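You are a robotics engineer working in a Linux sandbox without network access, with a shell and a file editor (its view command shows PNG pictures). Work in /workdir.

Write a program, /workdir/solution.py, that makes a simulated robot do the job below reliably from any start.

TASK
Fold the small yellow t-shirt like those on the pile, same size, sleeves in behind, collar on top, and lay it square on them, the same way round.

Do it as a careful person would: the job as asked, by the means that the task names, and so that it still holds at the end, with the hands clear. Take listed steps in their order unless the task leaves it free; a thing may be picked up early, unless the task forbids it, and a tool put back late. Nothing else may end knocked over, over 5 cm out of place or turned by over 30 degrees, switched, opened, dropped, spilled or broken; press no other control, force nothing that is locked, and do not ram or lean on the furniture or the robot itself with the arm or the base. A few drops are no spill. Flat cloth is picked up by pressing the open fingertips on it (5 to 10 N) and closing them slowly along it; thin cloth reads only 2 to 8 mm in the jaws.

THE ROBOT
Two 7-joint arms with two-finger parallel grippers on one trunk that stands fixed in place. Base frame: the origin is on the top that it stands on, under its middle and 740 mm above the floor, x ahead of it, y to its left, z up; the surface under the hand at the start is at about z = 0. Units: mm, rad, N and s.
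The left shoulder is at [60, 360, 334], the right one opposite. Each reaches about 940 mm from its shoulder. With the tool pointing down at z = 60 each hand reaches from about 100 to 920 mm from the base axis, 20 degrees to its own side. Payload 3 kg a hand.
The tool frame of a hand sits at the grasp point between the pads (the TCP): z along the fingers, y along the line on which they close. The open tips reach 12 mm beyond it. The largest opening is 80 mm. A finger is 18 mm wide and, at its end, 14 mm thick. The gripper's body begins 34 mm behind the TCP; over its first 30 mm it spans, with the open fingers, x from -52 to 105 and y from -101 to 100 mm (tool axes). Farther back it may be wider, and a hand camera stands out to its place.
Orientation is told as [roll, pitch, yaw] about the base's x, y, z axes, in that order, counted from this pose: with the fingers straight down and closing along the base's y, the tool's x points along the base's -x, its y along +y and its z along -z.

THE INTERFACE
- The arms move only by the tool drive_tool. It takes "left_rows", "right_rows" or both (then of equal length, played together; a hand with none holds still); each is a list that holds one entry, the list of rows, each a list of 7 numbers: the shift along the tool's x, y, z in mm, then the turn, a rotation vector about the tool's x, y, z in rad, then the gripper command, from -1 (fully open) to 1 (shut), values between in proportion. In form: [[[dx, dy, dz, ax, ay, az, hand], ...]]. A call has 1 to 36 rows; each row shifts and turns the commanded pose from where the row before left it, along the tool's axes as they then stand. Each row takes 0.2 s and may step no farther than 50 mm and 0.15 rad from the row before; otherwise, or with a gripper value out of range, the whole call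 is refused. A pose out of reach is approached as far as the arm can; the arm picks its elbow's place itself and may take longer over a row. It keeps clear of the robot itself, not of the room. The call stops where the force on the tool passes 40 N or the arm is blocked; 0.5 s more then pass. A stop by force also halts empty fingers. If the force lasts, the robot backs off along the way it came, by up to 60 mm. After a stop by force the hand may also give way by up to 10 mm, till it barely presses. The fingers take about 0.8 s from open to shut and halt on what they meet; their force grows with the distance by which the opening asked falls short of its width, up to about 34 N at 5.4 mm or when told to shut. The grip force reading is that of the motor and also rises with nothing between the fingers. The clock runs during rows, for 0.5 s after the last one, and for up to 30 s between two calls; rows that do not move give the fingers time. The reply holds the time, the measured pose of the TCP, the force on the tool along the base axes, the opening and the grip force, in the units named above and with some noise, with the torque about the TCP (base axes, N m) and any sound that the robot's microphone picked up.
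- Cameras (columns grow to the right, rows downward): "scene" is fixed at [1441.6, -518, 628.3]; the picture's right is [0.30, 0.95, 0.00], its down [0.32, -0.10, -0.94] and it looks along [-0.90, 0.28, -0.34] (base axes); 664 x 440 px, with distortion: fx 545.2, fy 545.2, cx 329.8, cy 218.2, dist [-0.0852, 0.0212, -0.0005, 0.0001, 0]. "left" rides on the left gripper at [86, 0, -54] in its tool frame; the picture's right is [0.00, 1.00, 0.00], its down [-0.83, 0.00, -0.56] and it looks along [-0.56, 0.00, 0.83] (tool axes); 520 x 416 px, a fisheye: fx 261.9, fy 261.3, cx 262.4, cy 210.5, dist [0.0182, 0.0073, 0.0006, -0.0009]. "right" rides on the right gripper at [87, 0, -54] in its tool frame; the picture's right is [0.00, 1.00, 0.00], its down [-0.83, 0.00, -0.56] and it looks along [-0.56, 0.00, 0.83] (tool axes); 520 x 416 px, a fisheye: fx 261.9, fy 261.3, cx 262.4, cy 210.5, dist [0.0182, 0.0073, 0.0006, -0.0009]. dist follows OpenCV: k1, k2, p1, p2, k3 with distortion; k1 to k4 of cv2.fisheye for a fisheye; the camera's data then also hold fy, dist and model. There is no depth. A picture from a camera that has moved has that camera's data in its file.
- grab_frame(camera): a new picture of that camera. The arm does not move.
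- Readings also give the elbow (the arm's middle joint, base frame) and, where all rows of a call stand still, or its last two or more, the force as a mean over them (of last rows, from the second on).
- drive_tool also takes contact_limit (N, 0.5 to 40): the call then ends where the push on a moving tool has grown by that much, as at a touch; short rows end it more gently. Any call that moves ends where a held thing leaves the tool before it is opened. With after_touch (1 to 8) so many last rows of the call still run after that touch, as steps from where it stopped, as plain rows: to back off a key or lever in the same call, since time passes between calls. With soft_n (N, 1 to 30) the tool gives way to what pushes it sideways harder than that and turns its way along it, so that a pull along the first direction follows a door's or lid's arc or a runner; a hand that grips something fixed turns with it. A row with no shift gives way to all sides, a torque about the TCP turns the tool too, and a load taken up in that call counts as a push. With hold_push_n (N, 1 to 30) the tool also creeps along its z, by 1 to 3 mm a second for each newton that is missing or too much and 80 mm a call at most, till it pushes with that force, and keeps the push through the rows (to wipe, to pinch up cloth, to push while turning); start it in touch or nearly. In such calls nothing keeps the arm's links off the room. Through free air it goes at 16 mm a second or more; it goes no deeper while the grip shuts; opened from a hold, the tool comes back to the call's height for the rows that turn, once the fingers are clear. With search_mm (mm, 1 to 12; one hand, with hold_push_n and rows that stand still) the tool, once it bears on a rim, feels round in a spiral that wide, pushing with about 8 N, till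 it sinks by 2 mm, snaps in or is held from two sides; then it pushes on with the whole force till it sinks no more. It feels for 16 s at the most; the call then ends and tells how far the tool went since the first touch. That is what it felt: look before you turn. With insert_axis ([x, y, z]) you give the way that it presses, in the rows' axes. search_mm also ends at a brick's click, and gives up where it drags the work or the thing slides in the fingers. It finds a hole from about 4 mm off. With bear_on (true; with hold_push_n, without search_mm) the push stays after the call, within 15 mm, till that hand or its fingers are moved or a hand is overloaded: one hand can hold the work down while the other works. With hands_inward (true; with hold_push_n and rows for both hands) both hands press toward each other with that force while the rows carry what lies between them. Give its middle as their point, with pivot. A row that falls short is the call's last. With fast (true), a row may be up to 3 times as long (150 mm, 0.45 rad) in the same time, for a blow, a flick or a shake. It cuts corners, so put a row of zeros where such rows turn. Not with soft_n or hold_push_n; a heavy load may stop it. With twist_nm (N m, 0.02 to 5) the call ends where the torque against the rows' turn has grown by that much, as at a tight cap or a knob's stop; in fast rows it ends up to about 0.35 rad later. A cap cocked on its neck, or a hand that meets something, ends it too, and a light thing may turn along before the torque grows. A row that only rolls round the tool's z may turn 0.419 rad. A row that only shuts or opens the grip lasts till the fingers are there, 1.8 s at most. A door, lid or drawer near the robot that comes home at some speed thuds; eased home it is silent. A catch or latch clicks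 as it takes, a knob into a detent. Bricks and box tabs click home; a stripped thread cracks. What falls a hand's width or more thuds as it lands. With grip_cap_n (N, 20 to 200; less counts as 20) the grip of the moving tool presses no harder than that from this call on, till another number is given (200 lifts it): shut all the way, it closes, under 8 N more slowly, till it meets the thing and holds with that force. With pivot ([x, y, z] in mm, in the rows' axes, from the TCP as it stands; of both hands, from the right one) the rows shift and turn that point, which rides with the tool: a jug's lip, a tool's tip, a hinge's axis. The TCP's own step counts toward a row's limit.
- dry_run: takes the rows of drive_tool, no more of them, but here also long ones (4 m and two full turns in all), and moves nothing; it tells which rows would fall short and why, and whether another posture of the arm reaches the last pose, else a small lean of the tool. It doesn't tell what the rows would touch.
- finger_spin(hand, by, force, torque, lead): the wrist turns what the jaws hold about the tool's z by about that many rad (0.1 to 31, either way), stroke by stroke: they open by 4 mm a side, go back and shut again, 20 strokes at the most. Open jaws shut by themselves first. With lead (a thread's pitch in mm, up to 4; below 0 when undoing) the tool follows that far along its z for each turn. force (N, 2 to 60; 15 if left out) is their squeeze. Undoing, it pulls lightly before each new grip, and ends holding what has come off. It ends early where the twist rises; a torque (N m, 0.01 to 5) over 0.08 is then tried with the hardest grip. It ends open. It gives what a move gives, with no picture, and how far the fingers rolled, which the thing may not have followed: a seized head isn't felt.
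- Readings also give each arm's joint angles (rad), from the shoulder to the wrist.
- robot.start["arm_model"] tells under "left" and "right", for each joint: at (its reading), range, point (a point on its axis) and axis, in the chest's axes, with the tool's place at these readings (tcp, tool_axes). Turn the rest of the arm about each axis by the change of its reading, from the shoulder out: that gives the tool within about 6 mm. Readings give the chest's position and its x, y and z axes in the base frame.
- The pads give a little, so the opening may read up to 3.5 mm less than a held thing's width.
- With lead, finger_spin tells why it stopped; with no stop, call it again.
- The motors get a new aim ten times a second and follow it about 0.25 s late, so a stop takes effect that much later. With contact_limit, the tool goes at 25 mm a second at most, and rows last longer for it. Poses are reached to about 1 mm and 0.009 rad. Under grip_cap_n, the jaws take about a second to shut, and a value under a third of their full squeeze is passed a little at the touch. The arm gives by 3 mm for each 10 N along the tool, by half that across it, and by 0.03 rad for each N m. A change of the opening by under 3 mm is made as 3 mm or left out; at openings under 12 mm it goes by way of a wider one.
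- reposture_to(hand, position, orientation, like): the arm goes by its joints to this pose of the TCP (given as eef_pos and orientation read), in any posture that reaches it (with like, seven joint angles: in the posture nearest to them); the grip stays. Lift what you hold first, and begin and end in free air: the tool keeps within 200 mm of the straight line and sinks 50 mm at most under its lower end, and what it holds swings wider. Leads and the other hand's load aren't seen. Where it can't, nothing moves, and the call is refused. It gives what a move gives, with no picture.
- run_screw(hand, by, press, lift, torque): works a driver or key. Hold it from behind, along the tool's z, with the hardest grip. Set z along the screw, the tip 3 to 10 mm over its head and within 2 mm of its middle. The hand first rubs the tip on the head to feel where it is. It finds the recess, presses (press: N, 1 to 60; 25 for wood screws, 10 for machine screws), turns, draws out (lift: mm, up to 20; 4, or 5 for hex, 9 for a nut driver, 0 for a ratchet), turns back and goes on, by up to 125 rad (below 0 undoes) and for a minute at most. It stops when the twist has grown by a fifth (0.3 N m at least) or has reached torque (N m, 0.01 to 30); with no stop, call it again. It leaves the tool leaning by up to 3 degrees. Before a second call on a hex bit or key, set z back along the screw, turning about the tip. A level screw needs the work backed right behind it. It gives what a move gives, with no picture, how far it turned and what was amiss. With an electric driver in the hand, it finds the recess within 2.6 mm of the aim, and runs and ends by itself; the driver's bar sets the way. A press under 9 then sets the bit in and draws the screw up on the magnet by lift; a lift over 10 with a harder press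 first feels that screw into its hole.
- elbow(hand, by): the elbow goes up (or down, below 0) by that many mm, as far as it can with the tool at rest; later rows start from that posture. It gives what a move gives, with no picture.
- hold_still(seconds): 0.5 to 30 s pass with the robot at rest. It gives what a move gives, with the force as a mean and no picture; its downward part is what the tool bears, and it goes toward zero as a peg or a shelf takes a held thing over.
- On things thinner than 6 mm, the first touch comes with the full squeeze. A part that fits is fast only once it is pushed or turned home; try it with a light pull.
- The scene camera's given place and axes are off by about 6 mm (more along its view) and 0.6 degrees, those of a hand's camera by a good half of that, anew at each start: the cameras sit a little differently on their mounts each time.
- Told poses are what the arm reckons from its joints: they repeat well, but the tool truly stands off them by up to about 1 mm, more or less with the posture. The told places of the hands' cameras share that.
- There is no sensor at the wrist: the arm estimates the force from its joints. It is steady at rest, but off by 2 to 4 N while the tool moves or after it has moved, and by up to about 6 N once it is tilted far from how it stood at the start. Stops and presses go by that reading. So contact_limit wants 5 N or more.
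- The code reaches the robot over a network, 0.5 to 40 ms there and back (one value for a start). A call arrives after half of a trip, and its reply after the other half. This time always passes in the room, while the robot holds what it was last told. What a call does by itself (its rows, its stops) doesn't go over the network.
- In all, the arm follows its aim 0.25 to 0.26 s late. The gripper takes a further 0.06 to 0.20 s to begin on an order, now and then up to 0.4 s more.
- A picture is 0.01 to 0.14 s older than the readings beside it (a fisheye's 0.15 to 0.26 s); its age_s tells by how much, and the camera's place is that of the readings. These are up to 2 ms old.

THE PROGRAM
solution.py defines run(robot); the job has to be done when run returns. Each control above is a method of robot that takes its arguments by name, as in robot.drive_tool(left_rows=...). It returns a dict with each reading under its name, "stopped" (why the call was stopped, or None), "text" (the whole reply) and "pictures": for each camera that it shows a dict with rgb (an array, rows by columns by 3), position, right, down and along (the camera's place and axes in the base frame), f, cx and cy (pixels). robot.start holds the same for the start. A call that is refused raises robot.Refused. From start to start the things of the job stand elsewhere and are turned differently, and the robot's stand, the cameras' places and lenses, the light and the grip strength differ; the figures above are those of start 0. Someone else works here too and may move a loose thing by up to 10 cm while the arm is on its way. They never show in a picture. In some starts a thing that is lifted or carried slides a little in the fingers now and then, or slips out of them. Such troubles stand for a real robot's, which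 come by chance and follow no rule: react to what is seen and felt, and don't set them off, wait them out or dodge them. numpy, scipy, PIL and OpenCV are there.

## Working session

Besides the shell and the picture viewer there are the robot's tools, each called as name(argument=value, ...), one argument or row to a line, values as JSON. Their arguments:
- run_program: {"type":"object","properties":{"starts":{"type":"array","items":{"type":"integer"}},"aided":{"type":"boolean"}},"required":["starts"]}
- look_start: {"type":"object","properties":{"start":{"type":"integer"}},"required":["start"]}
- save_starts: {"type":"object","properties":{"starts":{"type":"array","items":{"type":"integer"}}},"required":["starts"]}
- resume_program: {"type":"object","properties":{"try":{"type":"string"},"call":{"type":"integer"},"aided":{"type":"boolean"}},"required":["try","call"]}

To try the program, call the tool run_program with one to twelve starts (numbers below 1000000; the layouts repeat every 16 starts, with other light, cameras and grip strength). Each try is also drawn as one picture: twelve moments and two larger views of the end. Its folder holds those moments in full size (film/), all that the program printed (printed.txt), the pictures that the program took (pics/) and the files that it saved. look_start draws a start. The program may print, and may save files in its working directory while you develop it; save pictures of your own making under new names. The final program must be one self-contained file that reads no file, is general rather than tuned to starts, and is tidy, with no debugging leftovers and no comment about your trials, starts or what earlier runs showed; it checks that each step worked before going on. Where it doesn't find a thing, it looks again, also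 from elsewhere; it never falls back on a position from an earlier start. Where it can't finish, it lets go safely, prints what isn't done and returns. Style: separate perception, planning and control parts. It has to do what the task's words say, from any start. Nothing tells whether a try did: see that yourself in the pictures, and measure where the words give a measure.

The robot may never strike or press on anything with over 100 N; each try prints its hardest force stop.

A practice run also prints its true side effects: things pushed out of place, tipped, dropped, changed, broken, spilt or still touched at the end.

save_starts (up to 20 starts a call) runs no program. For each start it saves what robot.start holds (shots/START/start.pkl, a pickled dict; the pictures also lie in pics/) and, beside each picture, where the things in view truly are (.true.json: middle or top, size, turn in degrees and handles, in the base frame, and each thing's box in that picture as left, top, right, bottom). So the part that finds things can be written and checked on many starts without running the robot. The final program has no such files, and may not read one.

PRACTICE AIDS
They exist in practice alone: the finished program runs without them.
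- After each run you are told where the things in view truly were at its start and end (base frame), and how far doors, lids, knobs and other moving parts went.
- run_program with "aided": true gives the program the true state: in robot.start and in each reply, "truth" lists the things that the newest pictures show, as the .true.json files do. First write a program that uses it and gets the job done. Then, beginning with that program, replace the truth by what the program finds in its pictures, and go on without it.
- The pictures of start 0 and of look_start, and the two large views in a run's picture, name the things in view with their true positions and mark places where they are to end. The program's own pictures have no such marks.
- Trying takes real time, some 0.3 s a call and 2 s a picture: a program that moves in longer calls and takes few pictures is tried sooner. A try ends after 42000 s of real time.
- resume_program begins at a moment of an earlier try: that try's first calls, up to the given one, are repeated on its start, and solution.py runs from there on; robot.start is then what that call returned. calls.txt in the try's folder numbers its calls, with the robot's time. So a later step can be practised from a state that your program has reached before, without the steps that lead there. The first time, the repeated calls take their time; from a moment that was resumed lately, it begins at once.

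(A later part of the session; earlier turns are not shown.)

View /workdir/tmp/a.png

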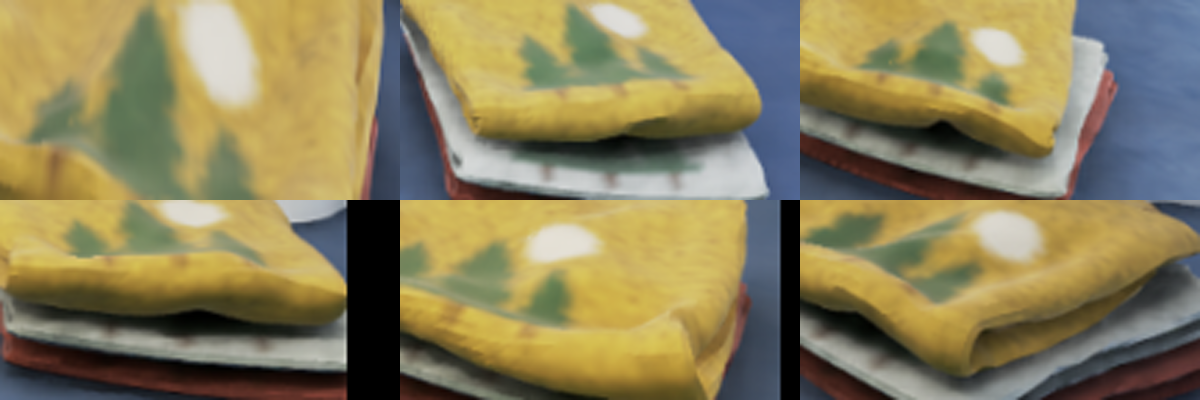

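```bash
cd /workdir && wc -l src/*.py && cat src/50_task.py
```

```text
   72 src/10_geometry.py
   74 src/20_vision.py
   25 src/22_table.py
  188 src/25_pattern.py
  126 src/27_pile.py
   50 src/28_sighting.py
  139 src/30_planning.py
  119 src/32_ways.py
  147 src/35_kinematics.py
  112 src/40_control.py
  150 src/45_handling.py
  162 src/50_task.py
 1364 total


# ---------------------------------------------------------------- the task

MAX_STEPS = 36
MAX_STACKINGS = 4
USUAL_PILE_HEIGHT = 40.0    # till it has been measured
NOT_STACKED = "the shirt does not lie folded on the pile"


class Lost(Exception):
    """Something that the job needs cannot be found."""


class Job:
    """Looks at the shirt again and again, and each time takes the step that its state calls for."""

    def __init__(self, robot):
        self.room = Room()
        self.arms = Arms(robot, self.room)
        self.hands = Handling(self.arms, self.room)
        self.random = np.random.default_rng(1)
        self.place = None           # where the shirt is expected
        self.last = None            # where it was last held
        self.sides_folded = False
        self.holds = []             # the kinds of hold since the sides were last folded
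        self.foldings = self.stackings = 0
        self.undone = [NOT_STACKED]

    def survey(self):
        """Finds the table, the pile and its height, and roughly the shirt."""
        room = self.room
        for x, y in ((400, 315), (460, 380), (420, 220)):
            self.hands.overlook({h: (x, y * SIDE[h]) for h in HANDS})
            pictures = [self.arms.picture(hand) for hand in HANDS]
            room.table = find_table(View(pictures))
            if room.table:
                break
        else:
            raise Lost("the table was not found")
        shirt = sight_shirt(pictures, room.table, 20)
        self.place = shirt.shape.centre if shirt else np.array([340.0, 0.0])
        piles = [find_pile(picture, room.table, USUAL_PILE_HEIGHT) for picture in pictures]
        room.pile = piles[0] or piles[1] or self.seek_pile([], USUAL_PILE_HEIGHT)

    def seek_pile(self, likely, top):
        for place in likely + [(300, y) for y in (250, 500, 0, -250, -500)]:
            pile = find_pile(self.hands.picture_of(place), self.room.table, top)
            if pile:
                return pile
        raise Lost("the pile was not found")

    def measure_pile(self):
        """Takes a close look at the pile, and one from beside it for its height."""
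        room = self.room
        for side in (-1, 1, -1):
            first = room.pile = self.seek_pile([room.pile.centre], room.pile.top)
            pictures = [self.hands.picture_of(first.centre, aside) for aside in (150 * side, 0)]
            piles = [find_pile(picture, room.table, first.top) for picture in pictures]
            if all(piles) and norm(piles[1].centre - first.centre) < 4:
                room.pile = find_pile(pictures[1], room.table, pile_height(pictures, piles)) or first
                return

    def seek_shirt(self):
        height = 10 if self.sides_folded else 4
        for place in [self.place] + [(340, y) for y in (0, -400, 400)]:
            shirt = sight_shirt(self.hands.look(place), self.room.table, height)
            if shirt and not shirt.whole:
                shirt = sight_shirt(self.hands.look(shirt.shape.centre), self.room.table, height)
            if shirt:
                self.place = shirt.shape.centre
                return shirt
        raise Lost("the yellow shirt was not found on the table")

    def step(self):
        """One step towards the folded shirt on the pile."""
        self.undone = [NOT_STACKED]
        if self.sides_folded:
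            self.measure_pile()
        shirt = self.seek_shirt()
        if self.sides_folded:
            strip = shirt.folded(-1)
            if max(strip_flaws(strip).values()) < 0.9 + 0.1 * self.foldings:
                return self.stack(strip)
        self.sides_folded, lie = False, fit_shirt(shirt.shape)
        score = lie.score if lie else 0
        if score > max(560 - 15 * len(self.holds), 400) and lie.face_up(shirt.trees) and self.holds[-2:] != ["fold", "fold"]:
            grasp = self.hands.cheapest_in_reach(folding_grasps(lie, shirt.trees))
            if grasp:
                return self.fold_sides(grasp)
        return self.spread(shirt, lie if score > 120 else None)

    def spread(self, shirt, lie):
        """Takes the most promising hold. Holds that have not helped lately give way to others."""
        grasps = tip_grasps(shirt.shape, self.last) + unstacking_grasps(shirt.shape, self.room.pile)
        if lie:
            grasps += spreading_grasps(lie, lie.face_up(shirt.trees))
        if self.last and self.last.kind in ("top", "hem"):
            grasps += turning_grasps(shirt.shape, self.last, shirt.shows_print)
        for grasp in grasps:
            grasp.cost += (2 * (grasp.distance(self.last) < FRESH) + 0.4 * self.holds[-4:].count(grasp.kind)
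                           + self.random.uniform(0, 0.08 * min(len(self.holds), 10)))
        grasp = self.hands.cheapest_in_reach(grasps)
        if not grasp:
            raise Trouble("no two corners of the shirt are within reach")
        self.holds.append(grasp.kind)
        self.last = Grasp(*grasp.points.values())
        self.last = self.hands.spread(grasp)
        self.place = self.last.centre

    def fold_sides(self, grasp):
        self.holds.append("fold")
        self.last = self.hands.fold_sides(grasp)
        self.place, self.sides_folded, self.holds = self.last.centre, True, []
        self.foldings += 1

    def stack(self, strip):
        grasp, self.last = carrying_grasp(strip, self.room.pile), None
        leans = self.hands.fold_in_half(grasp)
        try:
            self.hands.lay_on_pile(grasp.span, leans)
        except Trouble as trouble:
            self.recover(trouble)
        self.sides_folded = False
        self.inspect_pile()

    def inspect_pile(self):
        pile = self.room.pile
        shirt = sight_shirt([self.hands.picture_of(pile.centre)], self.room.table, pile.top + FOLDED_THICKNESS / 2)
        if shirt and pile.distance(shirt.shape.centre) < 0:
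            self.place = pile.centre
            self.stackings += 1
            flaws = final_flaws(shirt.folded(1), pile)
            self.undone = ["the shirt is on the pile, but " + flaw for flaw, measure in flaws.items() if measure > 1]

    def recover(self, trouble):
        for _ in range(2):
            print("Letting go because", trouble)
            try:
                return self.hands.put_down()
            except Trouble as further:
                trouble = further

    def work(self):
        self.survey()
        for steps_left in range(MAX_STEPS, 0, -1):
            try:
                self.step()
            except Trouble as trouble:
                self.recover(trouble)
            if not self.undone or NOT_STACKED not in self.undone and (self.stackings == MAX_STACKINGS or steps_left < 10):
                return


def run(robot):
    job = Job(robot)
    try:
        job.work()
    except (Lost, Trouble, robot.Refused) as reason:
        job.undone.append(str(reason))
        job.recover(reason)
    print("Not done: " + "; ".join(job.undone) if job.undone else "The shirt lies folded on the pile.")
```

```bash
cd /workdir && cat src/27_pile.py src/28_sighting.py
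```

```text
# ---------------------------------------------------------------- perception: folded shirts

FOLDED_THICKNESS = 21.0
RIM_DROP = 18.0             # a folded shirt is widest this far below its top
EDGE_ROOM = 24.0            # a pinch keeps this far from the table's edge


class Folded:
    """The outline of a folded shirt. Its axes run from the collar to the other end, and across."""

    def __init__(self, shape, downward, trees, top=0.0):
        self.shape, self.trees, self.top, self.centre = shape, trees, top, shape.centre
        turn = np.radians(cv2.minAreaRect(shape.edge.astype(np.float32))[2])
        self.angle = angle_of(downward) + wrap(turn - angle_of(downward), np.pi / 2)
        for _ in range(2):
            along, right, left = self.sides()
            self.angle += np.polyfit(along, (right + left) / 2, 1)[0]
        outline = self.local(shape.edge)
        self.length, self.width = np.ptp(outline, axis=0)
        self.centre = self.place(*(outline.min(0) + outline.max(0)) / 2)
        self.fill = shape.area / (self.length * self.width)

    def place(self, along, across=0.0):
        return self.centre + turned(np.array([along, across]), self.angle)

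    def local(self, points):
        return turned(points - self.centre, -self.angle)

    def sides(self, count=12):
        """Stations along the axis, short of both ends, and how far the cloth reaches to each side there."""
        along, across = self.local(self.shape.points).T
        stations = np.percentile(along, np.linspace(14, 88, count))
        bands = [across[np.abs(along - station) < 5] for station in stations]
        return stations, np.array([band.min() for band in bands]), np.array([band.max() for band in bands])

    def bulge(self):
        """How far the cloth sticks out beyond the usual run of its sides."""
        _, right, left = self.sides()
        return self.width / 2 - min(-np.median(right), np.median(left))

    def collar_offset(self):
        """How far to the side of the axis the notch of the collar lies."""
        along, across = self.local(self.shape.points).T
        stations = np.arange(-66.0, 67.0, 3.0)
        tops = np.array([-along[np.abs(across - station) < 2].min(initial=0) for station in stations])
        offsets = np.arange(-45.0, 46.0)
        rests = tops[:, None] - np.interp(np.abs(stations[:, None] - offsets), *HALF_PATTERN[:4:-1].T)
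        return offsets[np.argmin(np.polyfit(stations, rests, 1, full=True)[1])]

    def distance(self, points):
        return (np.abs(self.local(points)) - [self.length / 2, self.width / 2]).max(-1)


def shirt_around(trees, view, free):
    """The region that has the colour of the cloth round a print."""
    away = ndimage.distance_transform_edt(~trees) * RES
    rings = [free & (away > near) & (away < far) for near, far in ((4, 16), (130, 220))]
    if min(ring.sum() for ring in rings) < 200:
        return None
    cloth, ground = (np.median(view.rgb[ring], 0) for ring in rings)
    alike = ndimage.binary_closing(trees | free & (norm(view.rgb - cloth) < 0.5 * norm(cloth - ground)), iterations=3)
    labels = ndimage.label(ndimage.binary_opening(alike, iterations=2) | trees)[0]
    shape = Shape(ndimage.binary_fill_holes(labels == labels[trees][0]))
    return shape if shape.area > 20000 and view.seen[shape.field < 5].all() else None


def find_pile(picture, table, top):
    """The pile's top shirt, if its top is at the given height."""
    view, eye = View([picture], top - RIM_DROP), picture["position"]
    behind = eye[:2] + (GRID - eye[:2]) * eye[2] / (eye[2] - top)
    free = view.seen & table.holds(behind, 6) & (GRID[..., 0] > 40) & (contrast(view.rgb[..., 0], view.rgb[..., 2]) < 0.2)
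    labels = ndimage.label(ndimage.binary_closing(view.print_mask() & free, iterations=3))[0]
    for label in np.flatnonzero(np.bincount(labels.ravel()) * RES ** 2 > 1200)[1:]:
        shape, trees = shirt_around(labels == label, view, free), GRID[labels == label]
        pile = shape and Folded(shape, trees.mean(0) - shape.centre, trees, top)
        if pile and pile.fill > 0.8 and 1.05 < pile.length / pile.width < 1.45:
            return pile
    return None


def pile_height(pictures, piles):
    """The pile's height in whole shirts, by how its print shifts between two pictures from the same height."""
    base = pictures[0]["position"][:2] - pictures[1]["position"][:2]
    shift, eye = piles[0].trees.mean(0) - piles[1].trees.mean(0), pictures[0]["position"][2]
    height = eye - (eye - piles[0].top + RIM_DROP) * (base @ base) / max(base @ (base - shift), 1e-9)
    return FOLDED_THICKNESS * np.clip(np.round(height / FOLDED_THICKNESS + 0.2), 2, 8)


def pile_has_moved(pictures, pile):
    """Whether pictures that show the place of the pile's print all miss it there."""
    cells, shares = pile.shape.cells(pile.trees), []
    for view in (View([picture], pile.top) for picture in pictures):
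        clear = view.seen[cells] & (contrast(view.rgb[cells][:, 0], view.rgb[cells][:, 2]) < 0.2)
        if clear.mean() > 0.8:
            shares.append(view.print_mask()[cells][clear].mean())
    return max(shares, default=1.0) < 0.35


class Room:
    """What is known of the table and the pile."""

    def __init__(self):
        self.table = self.pile = None

    def ground(self, points):
        """The height that the hands have to stay above."""
        height = np.zeros(points.shape[:-1])
        if self.table:
            height -= 2 * np.maximum(points[..., 0] - self.table.front - 15, 0)
        if self.pile:
            height = np.maximum(height, self.pile.top - 2 * np.maximum(self.pile.distance(points) - 10, 0))
        return height

    def floor(self, point):
        return self.pile.top + FOLDED_THICKNESS if self.pile.distance(point) < 0 else 0.0

    def firm(self, point):
        """Whether both open fingertips find the same firm ground round a point."""
        return self.table.holds(point, EDGE_ROOM) and not -12 < self.pile.distance(point) < 45

    def free_to(self, near):
        """How far to the left the table is free of the pile, from x = near to its front edge."""
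        outline = self.pile.shape.edge
        return (outline[:, 1] + np.maximum(near - outline[:, 0], 0)).min()


# ---------------------------------------------------------------- perception: the state of the work

class Sighting:
    """The yellow shirt as a view shows it."""

    def __init__(self, view, mask, table):
        self.view, self.shape = view, Shape(mask, table.front)
        self.trees = GRID[view.print_mask() & mask]
        self.shows_print = len(self.trees) * RES ** 2 >= 1200
        self.whole = view.seen[self.shape.field < 6].all()

    def folded(self, print_end):
        """Its outline as a folded shirt whose print lies nearer the collar (-1) or nearer the other end (1)."""
        if not self.shows_print:
            return None
        return Folded(self.shape, print_end * (self.trees.mean(0) - self.shape.centre), self.trees)


def sight_shirt(pictures, table, height):
    view = View(pictures, height)
    mask = view.shirt(table)
    return None if mask is None else Sighting(view, mask, table)


def strip_flaws(strip):
    """Measures of the shirt with both sides folded in; each should stay under 1."""
    if not strip:
        return {"the front is not on top": np.inf}
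    _, right, left = strip.sides()
    return {"its length is off": abs(strip.length - 434) / 30,
            "its width is off": abs(np.median(left - right) - 163) / 16,
            "it tapers": np.ptp(left - right) / 24,
            "cloth sticks out": strip.bulge() / 15,
            "the print is off the middle": abs(np.percentile(strip.local(strip.trees)[:, 1], (2, 98)).mean() - PRINT_MIDDLE[0]) / 14,
            "the collar is off the middle": abs(strip.collar_offset()) / 15}


def final_flaws(shirt, pile):
    """Measures of the shirt on the pile; each should stay under 1."""
    if not shirt:
        return {"the front is not on top": np.inf}
    outline, size = pile.local(shirt.shape.edge), np.array([pile.length, pile.width])
    return {"it is turned against the pile": abs(wrap(shirt.angle - pile.angle)) / 0.12,
            "its size is off": np.abs(np.ptp(outline, axis=0) - size).max() / 24,
            "its edges are off": np.abs(np.abs([outline.min(0), outline.max(0)]) - size / 2).max() / 21,
            "cloth sticks out": shirt.bulge() / 14,
            "it is not square": (1 - shirt.fill) / 0.16,
            "the collar is off the middle": abs(shirt.collar_offset()) / 22}
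```

```bash
cd /workdir && cat src/30_planning.py
```

```text
# ---------------------------------------------------------------- planning: where to take hold

INSET = 20.0                # how far inside the outline a pinch is set
FRESH = 70.0                # a new hold differs from the last one by this much
# Places in the pattern, and pairs of them, each with the number of further steps that it is likely to cost.
HEM = {(128, 18): 0.0, (108, 16): 0.2, (135, 55): 0.4, (135, 75): 0.5, (135, 95): 0.6, (135, 115): 0.8, (135, 140): 1.0}
TOP = {(128, 368): 0.0, (108, 376): 0.15, (85, 386): 0.4}
SLEEVE = {(200, 310): 0.8}
HOLDS = {"side": (HEM, {**TOP, **SLEEVE}, 1, 0.0), "top": (TOP, {**TOP, **SLEEVE}, -1, 1.3), "hem": (HEM, HEM, -1, 2.0)}
BLIND_COST = 2.6
FOLD_MARKS = ((75, 15), (75, 389))
FOLD_LINE = 90.0            # from the shirt's middle line
FOLD_LENGTH, FOLD_INSET = 369.0, 16.0
CARRY_INSET = 40.0


class Grasp:
    """A point for each hand, and the span at which the cloth between them is taut, if that is known."""

    def __init__(self, left, right, taut=None, kind="tips", cost=0.0):
        self.points, self.taut, self.kind, self.cost = {"left": left, "right": right}, taut, kind, cost
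        self.centre, self.span = (left + right) / 2, norm(left - right)
        self.angle = np.pi / 2 + wrap(angle_of(left - right) - np.pi / 2)

    def distance(self, other):
        """How far its newest point lies from the points of another grasp."""
        if not other:
            return np.inf
        return max(min(norm(mine - theirs) for theirs in other.points.values()) for mine in self.points.values())


def corners(shape):
    """Places to pinch at the tips of an outline, with the sharpness of each."""
    sharpness = shape.sharpness()
    rank = sharpness.copy()
    rank[cv2.convexHull(shape.edge.astype(np.float32), returnPoints=False)[:, 0]] += 0.1
    tips, places = [], []
    for i in np.argsort(-rank):
        if rank[i] > 0.14 and all(norm(shape.edge[i] - shape.edge[j]) > 40 for j in tips):
            tips.append(i)
    limit = shape.front - EDGE_ROOM - 6
    for i in tips:
        point = shape.edge[i] + INSET * shape.inward(shape.edge[i])
        if point[0] <= limit:
            places.append((point, sharpness[i]))
        else:
            rim = shape.edge[np.argmin(norm(shape.edge - point) + 1e4 * (shape.edge[:, 0] > limit))]
            places.append((np.minimum(rim + INSET * shape.inward(rim), [limit, np.inf]), 0.0))
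    return places


def tip_grasps(shape, last):
    """Grasps at two tips of an outline. The cheap ones are far apart and have all the cloth to one side."""
    grasps = []
    for (left, sharp_left), (right, sharp_right) in permutations(corners(shape), 2):
        grasp = Grasp(left, right)
        if grasp.span >= 110:
            along, across = turned(shape.sparse - grasp.centre, -grasp.angle).T
            side = np.sign(across.mean())
            beyond = np.mean(side * across < -18)
            over = max(-along.min() - grasp.span / 2, 0) + max(along.max() - grasp.span / 2, 0)
            grasp.cost = (3 * beyond + over / 400 - min(grasp.span, 380) / 300 - 0.5 * min(sharp_left, sharp_right)
                          - min(grasp.distance(last), 200) / 300 - (0.1 + 0.2 * side) * np.sin(grasp.angle))
            grasps.append(grasp)
    least = min((grasp.cost for grasp in grasps), default=0.0)
    for grasp in grasps:
        grasp.cost += BLIND_COST - least
    return grasps


def unstacking_grasps(shape, pile):
    """Grasps that take the shirt back off the pile, by its collar's end if possible."""
    points = [pile.place(along, across) for along in (-75, 0, 75) for across in (-62, 62)]
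    return [Grasp(left, right, cost=BLIND_COST - 1 + pile.local((left + right) / 2)[0] / 150)
            for left, right in permutations([point for point in points if shape.distance(point) < -12], 2)
            if norm(left - right) >= 110]


def marked_grasps(lie, first, second, mirror, fit):
    """Grasps at two marks of the pattern, for either side of it and either hand on the first mark.
    Each comes with its marks, and with whether the face that is up will hang towards the robot."""
    for side in (1, -1):
        marks = np.array([first, second]) * [[side, 1], [side * mirror, 1]]
        places, fits = zip(*(lie.locate(tuple(mark)) for mark in marks))
        length, span = norm(marks[0] - marks[1]), norm(places[0] - places[1])
        if min(fits) >= fit and 110 < span < length + 30:
            for left, right in ((0, 1), (1, 0)):
                grasp = Grasp(places[left], places[right], max(length, span) if span > length - 25 else None)
                grasp.cost = 0.3 * left * (mirror > 0) + 0.15 * abs(grasp.angle - np.pi / 2) + 1.5 * max(0.7 - min(fits), 0)
                yield grasp, marks, (CHEST - marks[0]) @ perp(marks[left] - marks[right]) > 0


def spreading_grasps(lie, face_up):
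    """Grasps at known places of the shirt. The cheapest lay it out lengthwise and face up."""
    for kind, (firsts, seconds, mirror, cost) in HOLDS.items():
        for first, second in product(firsts, seconds):
            for grasp, marks, inward in marked_grasps(lie, first, second, mirror, 0.42):
                grasp.kind = kind
                grasp.cost += cost + firsts[first] + seconds[second] + 2 * lie.draped(*marks)
                if kind == "side":
                    grasp.cost += 0.8 * (inward == face_up) + np.clip((480 - lie.score) / 200, 0, 1)
                yield grasp


def turning_grasps(shape, laid, face_up):
    """For the shirt that was laid down by one end: grasps at a corner of that end and the far end of the same side."""
    inner = np.argwhere(shape.field < -14) * RES + shape.origin
    tips = [point for point, _ in corners(shape)]
    for hand, point in laid.points.items() if tips and len(inner) else ():
        near, far = inner[np.argmin(norm(inner - point))], max(tips, key=lambda tip: tip @ [2.5, SIDE[hand]])
        if norm(near - point) < 45 and norm(far - near) > 180:
            for left, right in permutations((near, far)):
                inward = (shape.centre - near) @ perp(left - right) > 0
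                yield Grasp(left, right, None, "side", 0.6 + 0.4 * (inward == face_up))


def folding_grasps(lie, trees):
    """Grasps at the ends of a fold line of the shirt that lies face up.
    A pleat shifts the shirt's outline, so the line is placed by the print as well."""
    for grasp, marks, inward in marked_grasps(lie, *FOLD_MARKS, 1, 0.4):
        if inward and grasp.taut and not lie.draped(*marks):
            along, outward = heading(grasp.angle), heading(grasp.angle - np.pi / 2)
            by_print = np.percentile((grasp.centre - trees) @ outward, 2) + PRINT_WIDTH / 2 + np.sign(marks[0, 0]) * PRINT_MIDDLE[0]
            error = np.clip(abs(marks[0, 0]) - 8 - by_print, -8, 24)
            hem_first = (lie.spread(marks[0]) - grasp.centre) @ along > 0
            shifts = FOLD_LINE - abs(marks[0, 0]) + error * np.array([1.0, 0.25] if hem_first else [0.25, 1.0])
            ends = grasp.centre + np.outer(shifts, outward) + np.outer([0.5, -0.5], grasp.span * along)
            ends -= np.outer([1, -1] * np.clip(lie.shape.distance(ends) + FOLD_INSET, -4, 25), 1.1 * along)
            yield Grasp(*ends, max(FOLD_LENGTH, norm(ends[0] - ends[1])), cost=grasp.cost)


def carrying_grasp(strip, pile):
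    """The grasp across the strip where it is to be folded in half, through both of its flaps."""
    along = np.clip(pile.length - strip.length / 2, 2, 12)
    stations, right, left = strip.sides()
    return Grasp(strip.place(along, np.interp(along, stations, left) - CARRY_INSET),
                 strip.place(along, np.interp(along, stations, right) + CARRY_INSET))
```

```bash
cd /workdir && cat src/32_ways.py src/45_handling.py
```

```text
# ---------------------------------------------------------------- planning: ways of the hands

SPEED = 240.0
PINCH_GAP = 44.0
LOOK_HEIGHT = 430.0
LOOK_SPAN = 260.0
CLOSE_LEAN = 0.3            # hands that are close together lean apart by this much
ACROSS = np.pi / 2          # the hands stand side by side, the left one on the left
FOLD_BACK = ((211, 182, 0), (149, 158, 0.3), (105, 100, 0.5), (70, 56, 0.6), (30, 36, 0.6), (0, 28, 0.6))
LANDING = ((1.0, 220), (0.88, 183), (0.67, 138), (0.43, 96), (0.15, 53), (0.0, 32))
# Where the landing begins, the share of the splay that is kept high up and low down, and the hands' tilt.
LANDING_STYLES = ((-113, 1, 0.25, 0.7), (-88, 1, 0.25, 0.7), (-96, 1, 0.8, 0.4), (-70, 0.7, 0.7, 0.3), (-73, 0.4, 0.2, 0.7))
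SPLAY = 0.4                 # turning the pinches by this much keeps the hanging sleeves from swinging out

# Both hands: the middle between them, their distance, the direction from the right one to the left one,
# how they tilt about that line, how much they lean apart beyond their need, and how much both lean to the left.
Pair = namedtuple("Pair", "x y z span angle tilt splay slant speed", defaults=(ACROSS, 0.0, 0.0, 0.0, SPEED))


def both(*pairs, **more):
    """Waypoints for the two hands. Their fingers close across the line between them; the cameras are outside."""
    steps = [pairs[0]]
    for a, b in zip(pairs, pairs[1:]):
        count = int(abs(b.angle - a.angle) / 0.34) + 1
        steps += [Pair(*values)._replace(speed=b.speed) for values in np.linspace(a, b, count + 1)[1:]]
    return [{h: dict(more, pos=at(p[:2] + SIDE[h] * p.span / 2 * heading(p.angle), p.z), yaw=p.angle - np.pi * (h == "left"),
                     lean=(SIDE[h] * p.tilt, -np.clip((LOOK_SPAN - p.span) / 540, 0, CLOSE_LEAN) - p.splay - SIDE[h] * p.slant),
                     speed=p.speed)
             for h in HANDS} for p in steps]


def looking_way(centre):
    return both(Pair(np.clip(centre[0], 340, 380), np.clip(centre[1], -470, 470), LOOK_HEIGHT, LOOK_SPAN, splay=-0.1),
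                gap=PINCH_GAP)


def approaching_way(grasp, room, gap):
    """Down to just above the cloth."""
    way = both(Pair(*grasp.centre, 320, max(grasp.span, 190), (grasp.angle + ACROSS) / 2),
               Pair(*grasp.centre, 150, grasp.span, grasp.angle), gap=gap)
    return way + [{h: dict(way[-1][h], pos=at(point, room.floor(point) + 42)) for h, point in grasp.points.items()}]


def lifting_way(grasp, room, goal):
    return both(Pair(*grasp.centre, 360 if room.floor(grasp.centre) else 125, grasp.span, grasp.angle, speed=180), goal)


def nearest_x(room, y, span):
    """How near to the robot the two hands draw the cloth: as near as the arms' feet allow and the shirt needs."""
    offset = np.abs(np.abs(y + np.array([span, -span]) / 2) - SHOULDER["left"][1]).min()
    return max(SHOULDER["left"][0] + np.sqrt(max(200 ** 2 - offset ** 2, 80 ** 2)),
               room.table.front - (330 if span > 300 else 420))


def spreading_station(room, span):
    """Where along the table the shirt can be drawn farthest from the edge, clear of the pile."""
    half = max(span / 2 + 50, 210)
    places = np.arange(min(room.free_to(160) - half, 0), -400, -5)
    return min(places, key=lambda y: nearest_x(room, y, span) - 0.02 * y + 3 * max(-230 - y - span / 2, 0)
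               + 3 * max(room.table.right + half - y, 0), default=-400.0)


def folding_station(room):
    return min(-20.0, room.free_to(room.table.front - 235) - 240)


def spreading_ways(room, hung):
    """Ways that lower the hanging shirt past the table's edge and draw it over that edge towards the robot."""
    front, y, span = room.table.front, spreading_station(room, hung.span), hung.span
    for short, low, tilt in ((0, 24, 0), (0, 30, 0.3), (25, 30, 0.3), (25, 50, 0.5), (80, 60, 0.6)):
        back = nearest_x(room, y, span) + short
        yield both(Pair(front + 55, y, hung.z - 40, span), Pair(front + 55, y, 290, span), Pair(back + 155, y, 120, span),
                   *(Pair(back + x, y, low + z, span, tilt=tilt, speed=150) for x, z in ((50, 30), (0, 0))))


def folding_way(room, hung):
    """Draws the lower side of the hanging shirt onto the table, then lays the front back over it.
    The upper side hangs beyond the fingers and is tucked under on the way down."""
    front, y, span = room.table.front, hung.y, hung.span
    return both(Pair(front + 50, y, 370, span), Pair(front + 50, y, 230, span),
                *(Pair(front - 40 - back, y, z, span, tilt=tilt, speed=130 if tilt else SPEED) for back, z, tilt in FOLD_BACK))


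def splayed(leans, share):
    """Splay and slant that turn both hands on from the leans with which they pinched; a share of 0 undoes all."""
    return share * (np.mean(leans) - CLOSE_LEAN + SPLAY), share * (leans[0] - leans[1]) / 2


def carrying_ways(grasp, pile, leans):
    """Ways that lift the strip by its middle, so that it folds in half, and bring it in front of the pile."""
    (x, y), span, (splay, slant) = grasp.centre, grasp.span, splayed(leans, 1.0)
    for share, (out, ahead) in product((1.0, 0.6), ((540, 150), (470, 120), (420, 80))):
        yield both(Pair(x, y, 70, span, grasp.angle, 0.0, splay - SPLAY, slant, 140),
                   Pair(x + 30, y + 40, pile.top + 240, span, grasp.angle, 0.2, splay, slant, 140),
                   Pair(out, min(y + 140, pile.centre[1]), pile.top + 250, span, ACROSS, 0.45, *splayed(leans, share)),
                   Pair(*pile.centre + (ahead, 0), pile.top + 260, span, pile.angle + ACROSS, 0.45, *splayed(leans, share)))


def landing_ways(span, pile, leans):
    """Ways that set the hem down at the pile's collar and lay both halves down from there.
    The later ones, for an arm at the end of its reach, leave the fold to sink the last bit by itself."""
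    end, angle = pile.length / 2 - 22, pile.angle + ACROSS
    for arc, (begin, high, low, tilt) in product((LANDING, LANDING[:-1]), LANDING_STYLES):
        yield both(Pair(*pile.centre, pile.top + 260, span, angle, 0.85 * tilt, *splayed(leans, high), 200),
                   *(Pair(*pile.place(end + rest * (begin - end)), pile.top + z, span, angle, tilt * (1 - 0.15 * rest),
                          *splayed(leans, np.interp(rest, (0, 0.6), (low, high))), 110) for rest, z in arc), care=True)


def trailing_way(room, hand, span):
    """Lays the shirt that hangs from one hand along the table, with the other hand high beside it."""
    x, y = room.table.front - 160, np.clip(room.free_to(200) - 230, -200, 0)
    way = both(*(Pair(x, y + SIDE[hand] * (along - apart / 2), 420, apart)
                 for along, apart in ((-170, min(span, LOOK_SPAN)), (60, LOOK_SPAN), (170, LOOK_SPAN))))
    for step, z in zip(way, (420, 150, 45)):
        step[hand]["pos"][2] = z
        step[OTHER[hand]]["pos"][2] = max(z, 240)
    return way


# ---------------------------------------------------------------- control: handling cloth

SURVEY_HEIGHT, SURVEY_TILT = 440.0, 0.3
CARRY_GAP = 56.0
TWO_PLIES = 2.7             # an opening that shows both the front and the back in the fingers
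FOUR_PLIES = 4.4            # an opening that shows a flap in the fingers too


class Handling:
    """Looks at cloth, pinches and moves it. Raises Trouble where a step falls short."""

    def __init__(self, arms, room):
        self.arms, self.room = arms, room

    def rise(self, height):
        aims = self.arms.aim
        if min(aim.pos[2] for aim in aims.values()) < height - 20:
            self.arms.move([{h: dict(pos=at(aim.pos, max(aim.pos[2], height))) for h, aim in aims.items()}], most=np.inf)

    def overlook(self, places):
        """Brings hands high above places, with their cameras looking straight down."""
        arms = self.arms
        self.rise(400)
        for hand in 2 * sorted(places, key=lambda h: SIDE[h] * (arms.pos(h)[1] - places[h][1])):
            goal = at(places[hand], SURVEY_HEIGHT)
            if norm(arms.pos(hand) - goal) > 10 or abs(arms.aim[hand].yaw) > 0.1:
                arms.travel(hand, goal, 0.0, SURVEY_TILT)

    def picture_of(self, place, shift=0.0):
        """A picture from straight above a place, or that far to the left of it, by the hand on that side."""
        hand, y = "left" if place[1] > -100 else "right", place[1] + shift
        self.overlook({hand: (place[0] + 110, y), OTHER[hand]: (400, y - SIDE[hand] * max(400, SIDE[hand] * y + 150))})
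        return self.arms.picture(hand)

    def look(self, centre):
        """Both hands' pictures from above a place."""
        way = looking_way(centre)
        if any(norm(self.arms.pos(h) - way[0][h]["pos"]) > 15 for h in HANDS):
            self.arms.move(way, most=2.0)
        self.arms.straighten(free=True)
        return [self.arms.picture(hand) for hand in HANDS]

    def cheapest_in_reach(self, grasps):
        for grasp in sorted(grasps, key=lambda grasp: grasp.cost):
            if abs(grasp.angle - ACROSS) < ACROSS + 0.25 and all(map(self.room.firm, grasp.points.values())):
                way = approaching_way(grasp, self.room, PINCH_GAP)
                way.append({h: dict(point, pos=point["pos"] - [0, 0, 18]) for h, point in way[-1].items()})
                if self.arms.plan(way, level=True)[1] < 0.8:
                    return grasp
        return None

    def nip(self, hands, gap, force, deeper):
        """Presses the open fingertips on the cloth and closes them along it."""
        arms = self.arms
        for hand in hands:
            arms.touch(hand, force)
        arms.drive({h: [arms.aim[h]._replace(pos=arms.aim[h].pos - [0, 0, deeper], gap=g) for g in (gap, SHUT)] for h in hands})
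        for _ in range(3):
            if max(map(arms.width, hands)) > 18:
                arms.grip(hands, SHUT)

    def pinch(self, grasp, gap=PINCH_GAP, force=6.0, deeper=1.2, least=THINNEST):
        """Takes the cloth with both hands. A hand that has too little in it tries once more."""
        arms = self.arms
        arms.move(approaching_way(grasp, self.room, gap), level=True)
        self.nip(HANDS, gap, force, deeper)
        missed = [h for h in HANDS if arms.width(h) <= max(least, TWO_PLIES)]
        if missed:
            arms.grip(missed, gap)
            arms.drive({h: [arms.aim[h]._replace(pos=arms.aim[h].pos + [0, 0, 14])] for h in missed})
            self.nip(missed, gap, force + 2, deeper)
        if min(map(arms.width, HANDS)) <= least:
            raise Trouble("the fingers did not get hold of the cloth")

    def carry(self, *ways):
        """Moves cloth that both hands hold."""
        self.arms.move(*ways)
        if not all(map(self.arms.holds, HANDS)):
            raise Trouble("the cloth slipped out of the fingers")

    def let_go(self, away=(0, 0), gap=PINCH_GAP):
        """Opens the fingers and draws them out of the cloth."""
        aims = self.arms.aim.items()
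        self.arms.move([{h: dict(gap=gap, lean=aim.lean) for h, aim in aims},
                        {h: dict(pos=aim.pos + at(away, 24), lean=aim.lean, speed=110) for h, aim in aims},
                        {h: dict(pos=aim.pos + at(away, 120), lean=(0, aim.lean[1])) for h, aim in aims}], most=np.inf)

    def stretch(self, hung):
        """Draws the hands apart till the cloth between them pulls. Gives their pose when it is just taut."""
        pulls = []
        while hung.span < 470:
            hung = hung._replace(span=hung.span + 19)
            self.carry(both(hung))
            pulls.append(self.arms.force("right")[1] - self.arms.force("left")[1])
            gain = pulls[-1] - np.clip(np.median(pulls[:-1] or [0]), -2, 2)
            if gain > 4.2:
                return hung._replace(span=max(hung.span - 20 - 2.2 * gain, 110))
        return hung._replace(span=hung.span - 20)

    def spread(self, grasp):
        """Lets the shirt hang from two points and lays it out on the table."""
        self.pinch(grasp)
        hung = Pair(self.room.table.front - 85, spreading_station(self.room, 370), 400 if grasp.kind == "side" else 480,
                    grasp.taut + 4 if grasp.taut else grasp.span)
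        self.carry(lifting_way(grasp, self.room, hung))
        self.carry(*spreading_ways(self.room, hung if grasp.taut else self.stretch(hung)))
        laid = Grasp(*(self.arms.pos(h)[:2] for h in HANDS), kind=grasp.kind)
        self.let_go()
        return laid

    def fold_sides(self, grasp):
        """Folds both sides of the shirt, with the sleeves, in behind its front."""
        self.pinch(grasp, least=TWO_PLIES)
        hung = Pair(self.room.table.front - 85, folding_station(self.room), 400, grasp.taut)
        self.carry(lifting_way(grasp, self.room, hung))
        self.carry(folding_way(self.room, hung))
        laid = Grasp(*(self.arms.pos(h)[:2] for h in HANDS))
        self.let_go((25, 0), gap=30)
        return laid

    def fold_in_half(self, grasp):
        """Lifts the strip by its middle and brings it in front of the pile. Gives the leans with which it was pinched."""
        arms, pile = self.arms, self.room.pile
        self.pinch(grasp, CARRY_GAP, force=7.0, deeper=1.8, least=FOUR_PLIES)
        leans = [-arms.aim[hand].lean[1] for hand in HANDS]
        self.carry(*carrying_ways(grasp, pile, leans))
        arms.straighten(free=False)
        if pile_has_moved([arms.picture(hand) for hand in HANDS], pile):
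            raise Trouble("the pile has been moved")
        return leans

    def lay_on_pile(self, span, leans):
        self.carry(*landing_ways(span, self.room.pile, leans))
        self.let_go(28 * heading(self.room.pile.angle), gap=30)

    def put_down(self):
        """Lays whatever the hands still hold on the table, and lets go."""
        arms = self.arms
        hand = max(HANDS, key=lambda h: arms.holds(h) * arms.width(h))
        try:
            if arms.holds(hand) and arms.pos(hand)[2] > 100:
                way = trailing_way(self.room, hand, norm(arms.pos("left") - arms.pos("right")))
                self.rise(330)
                arms.move(way[:1], most=2.0)
                arms.grip([OTHER[hand]], PINCH_GAP)
                arms.move(way[1:], most=2.0)
        finally:
            self.let_go()
```

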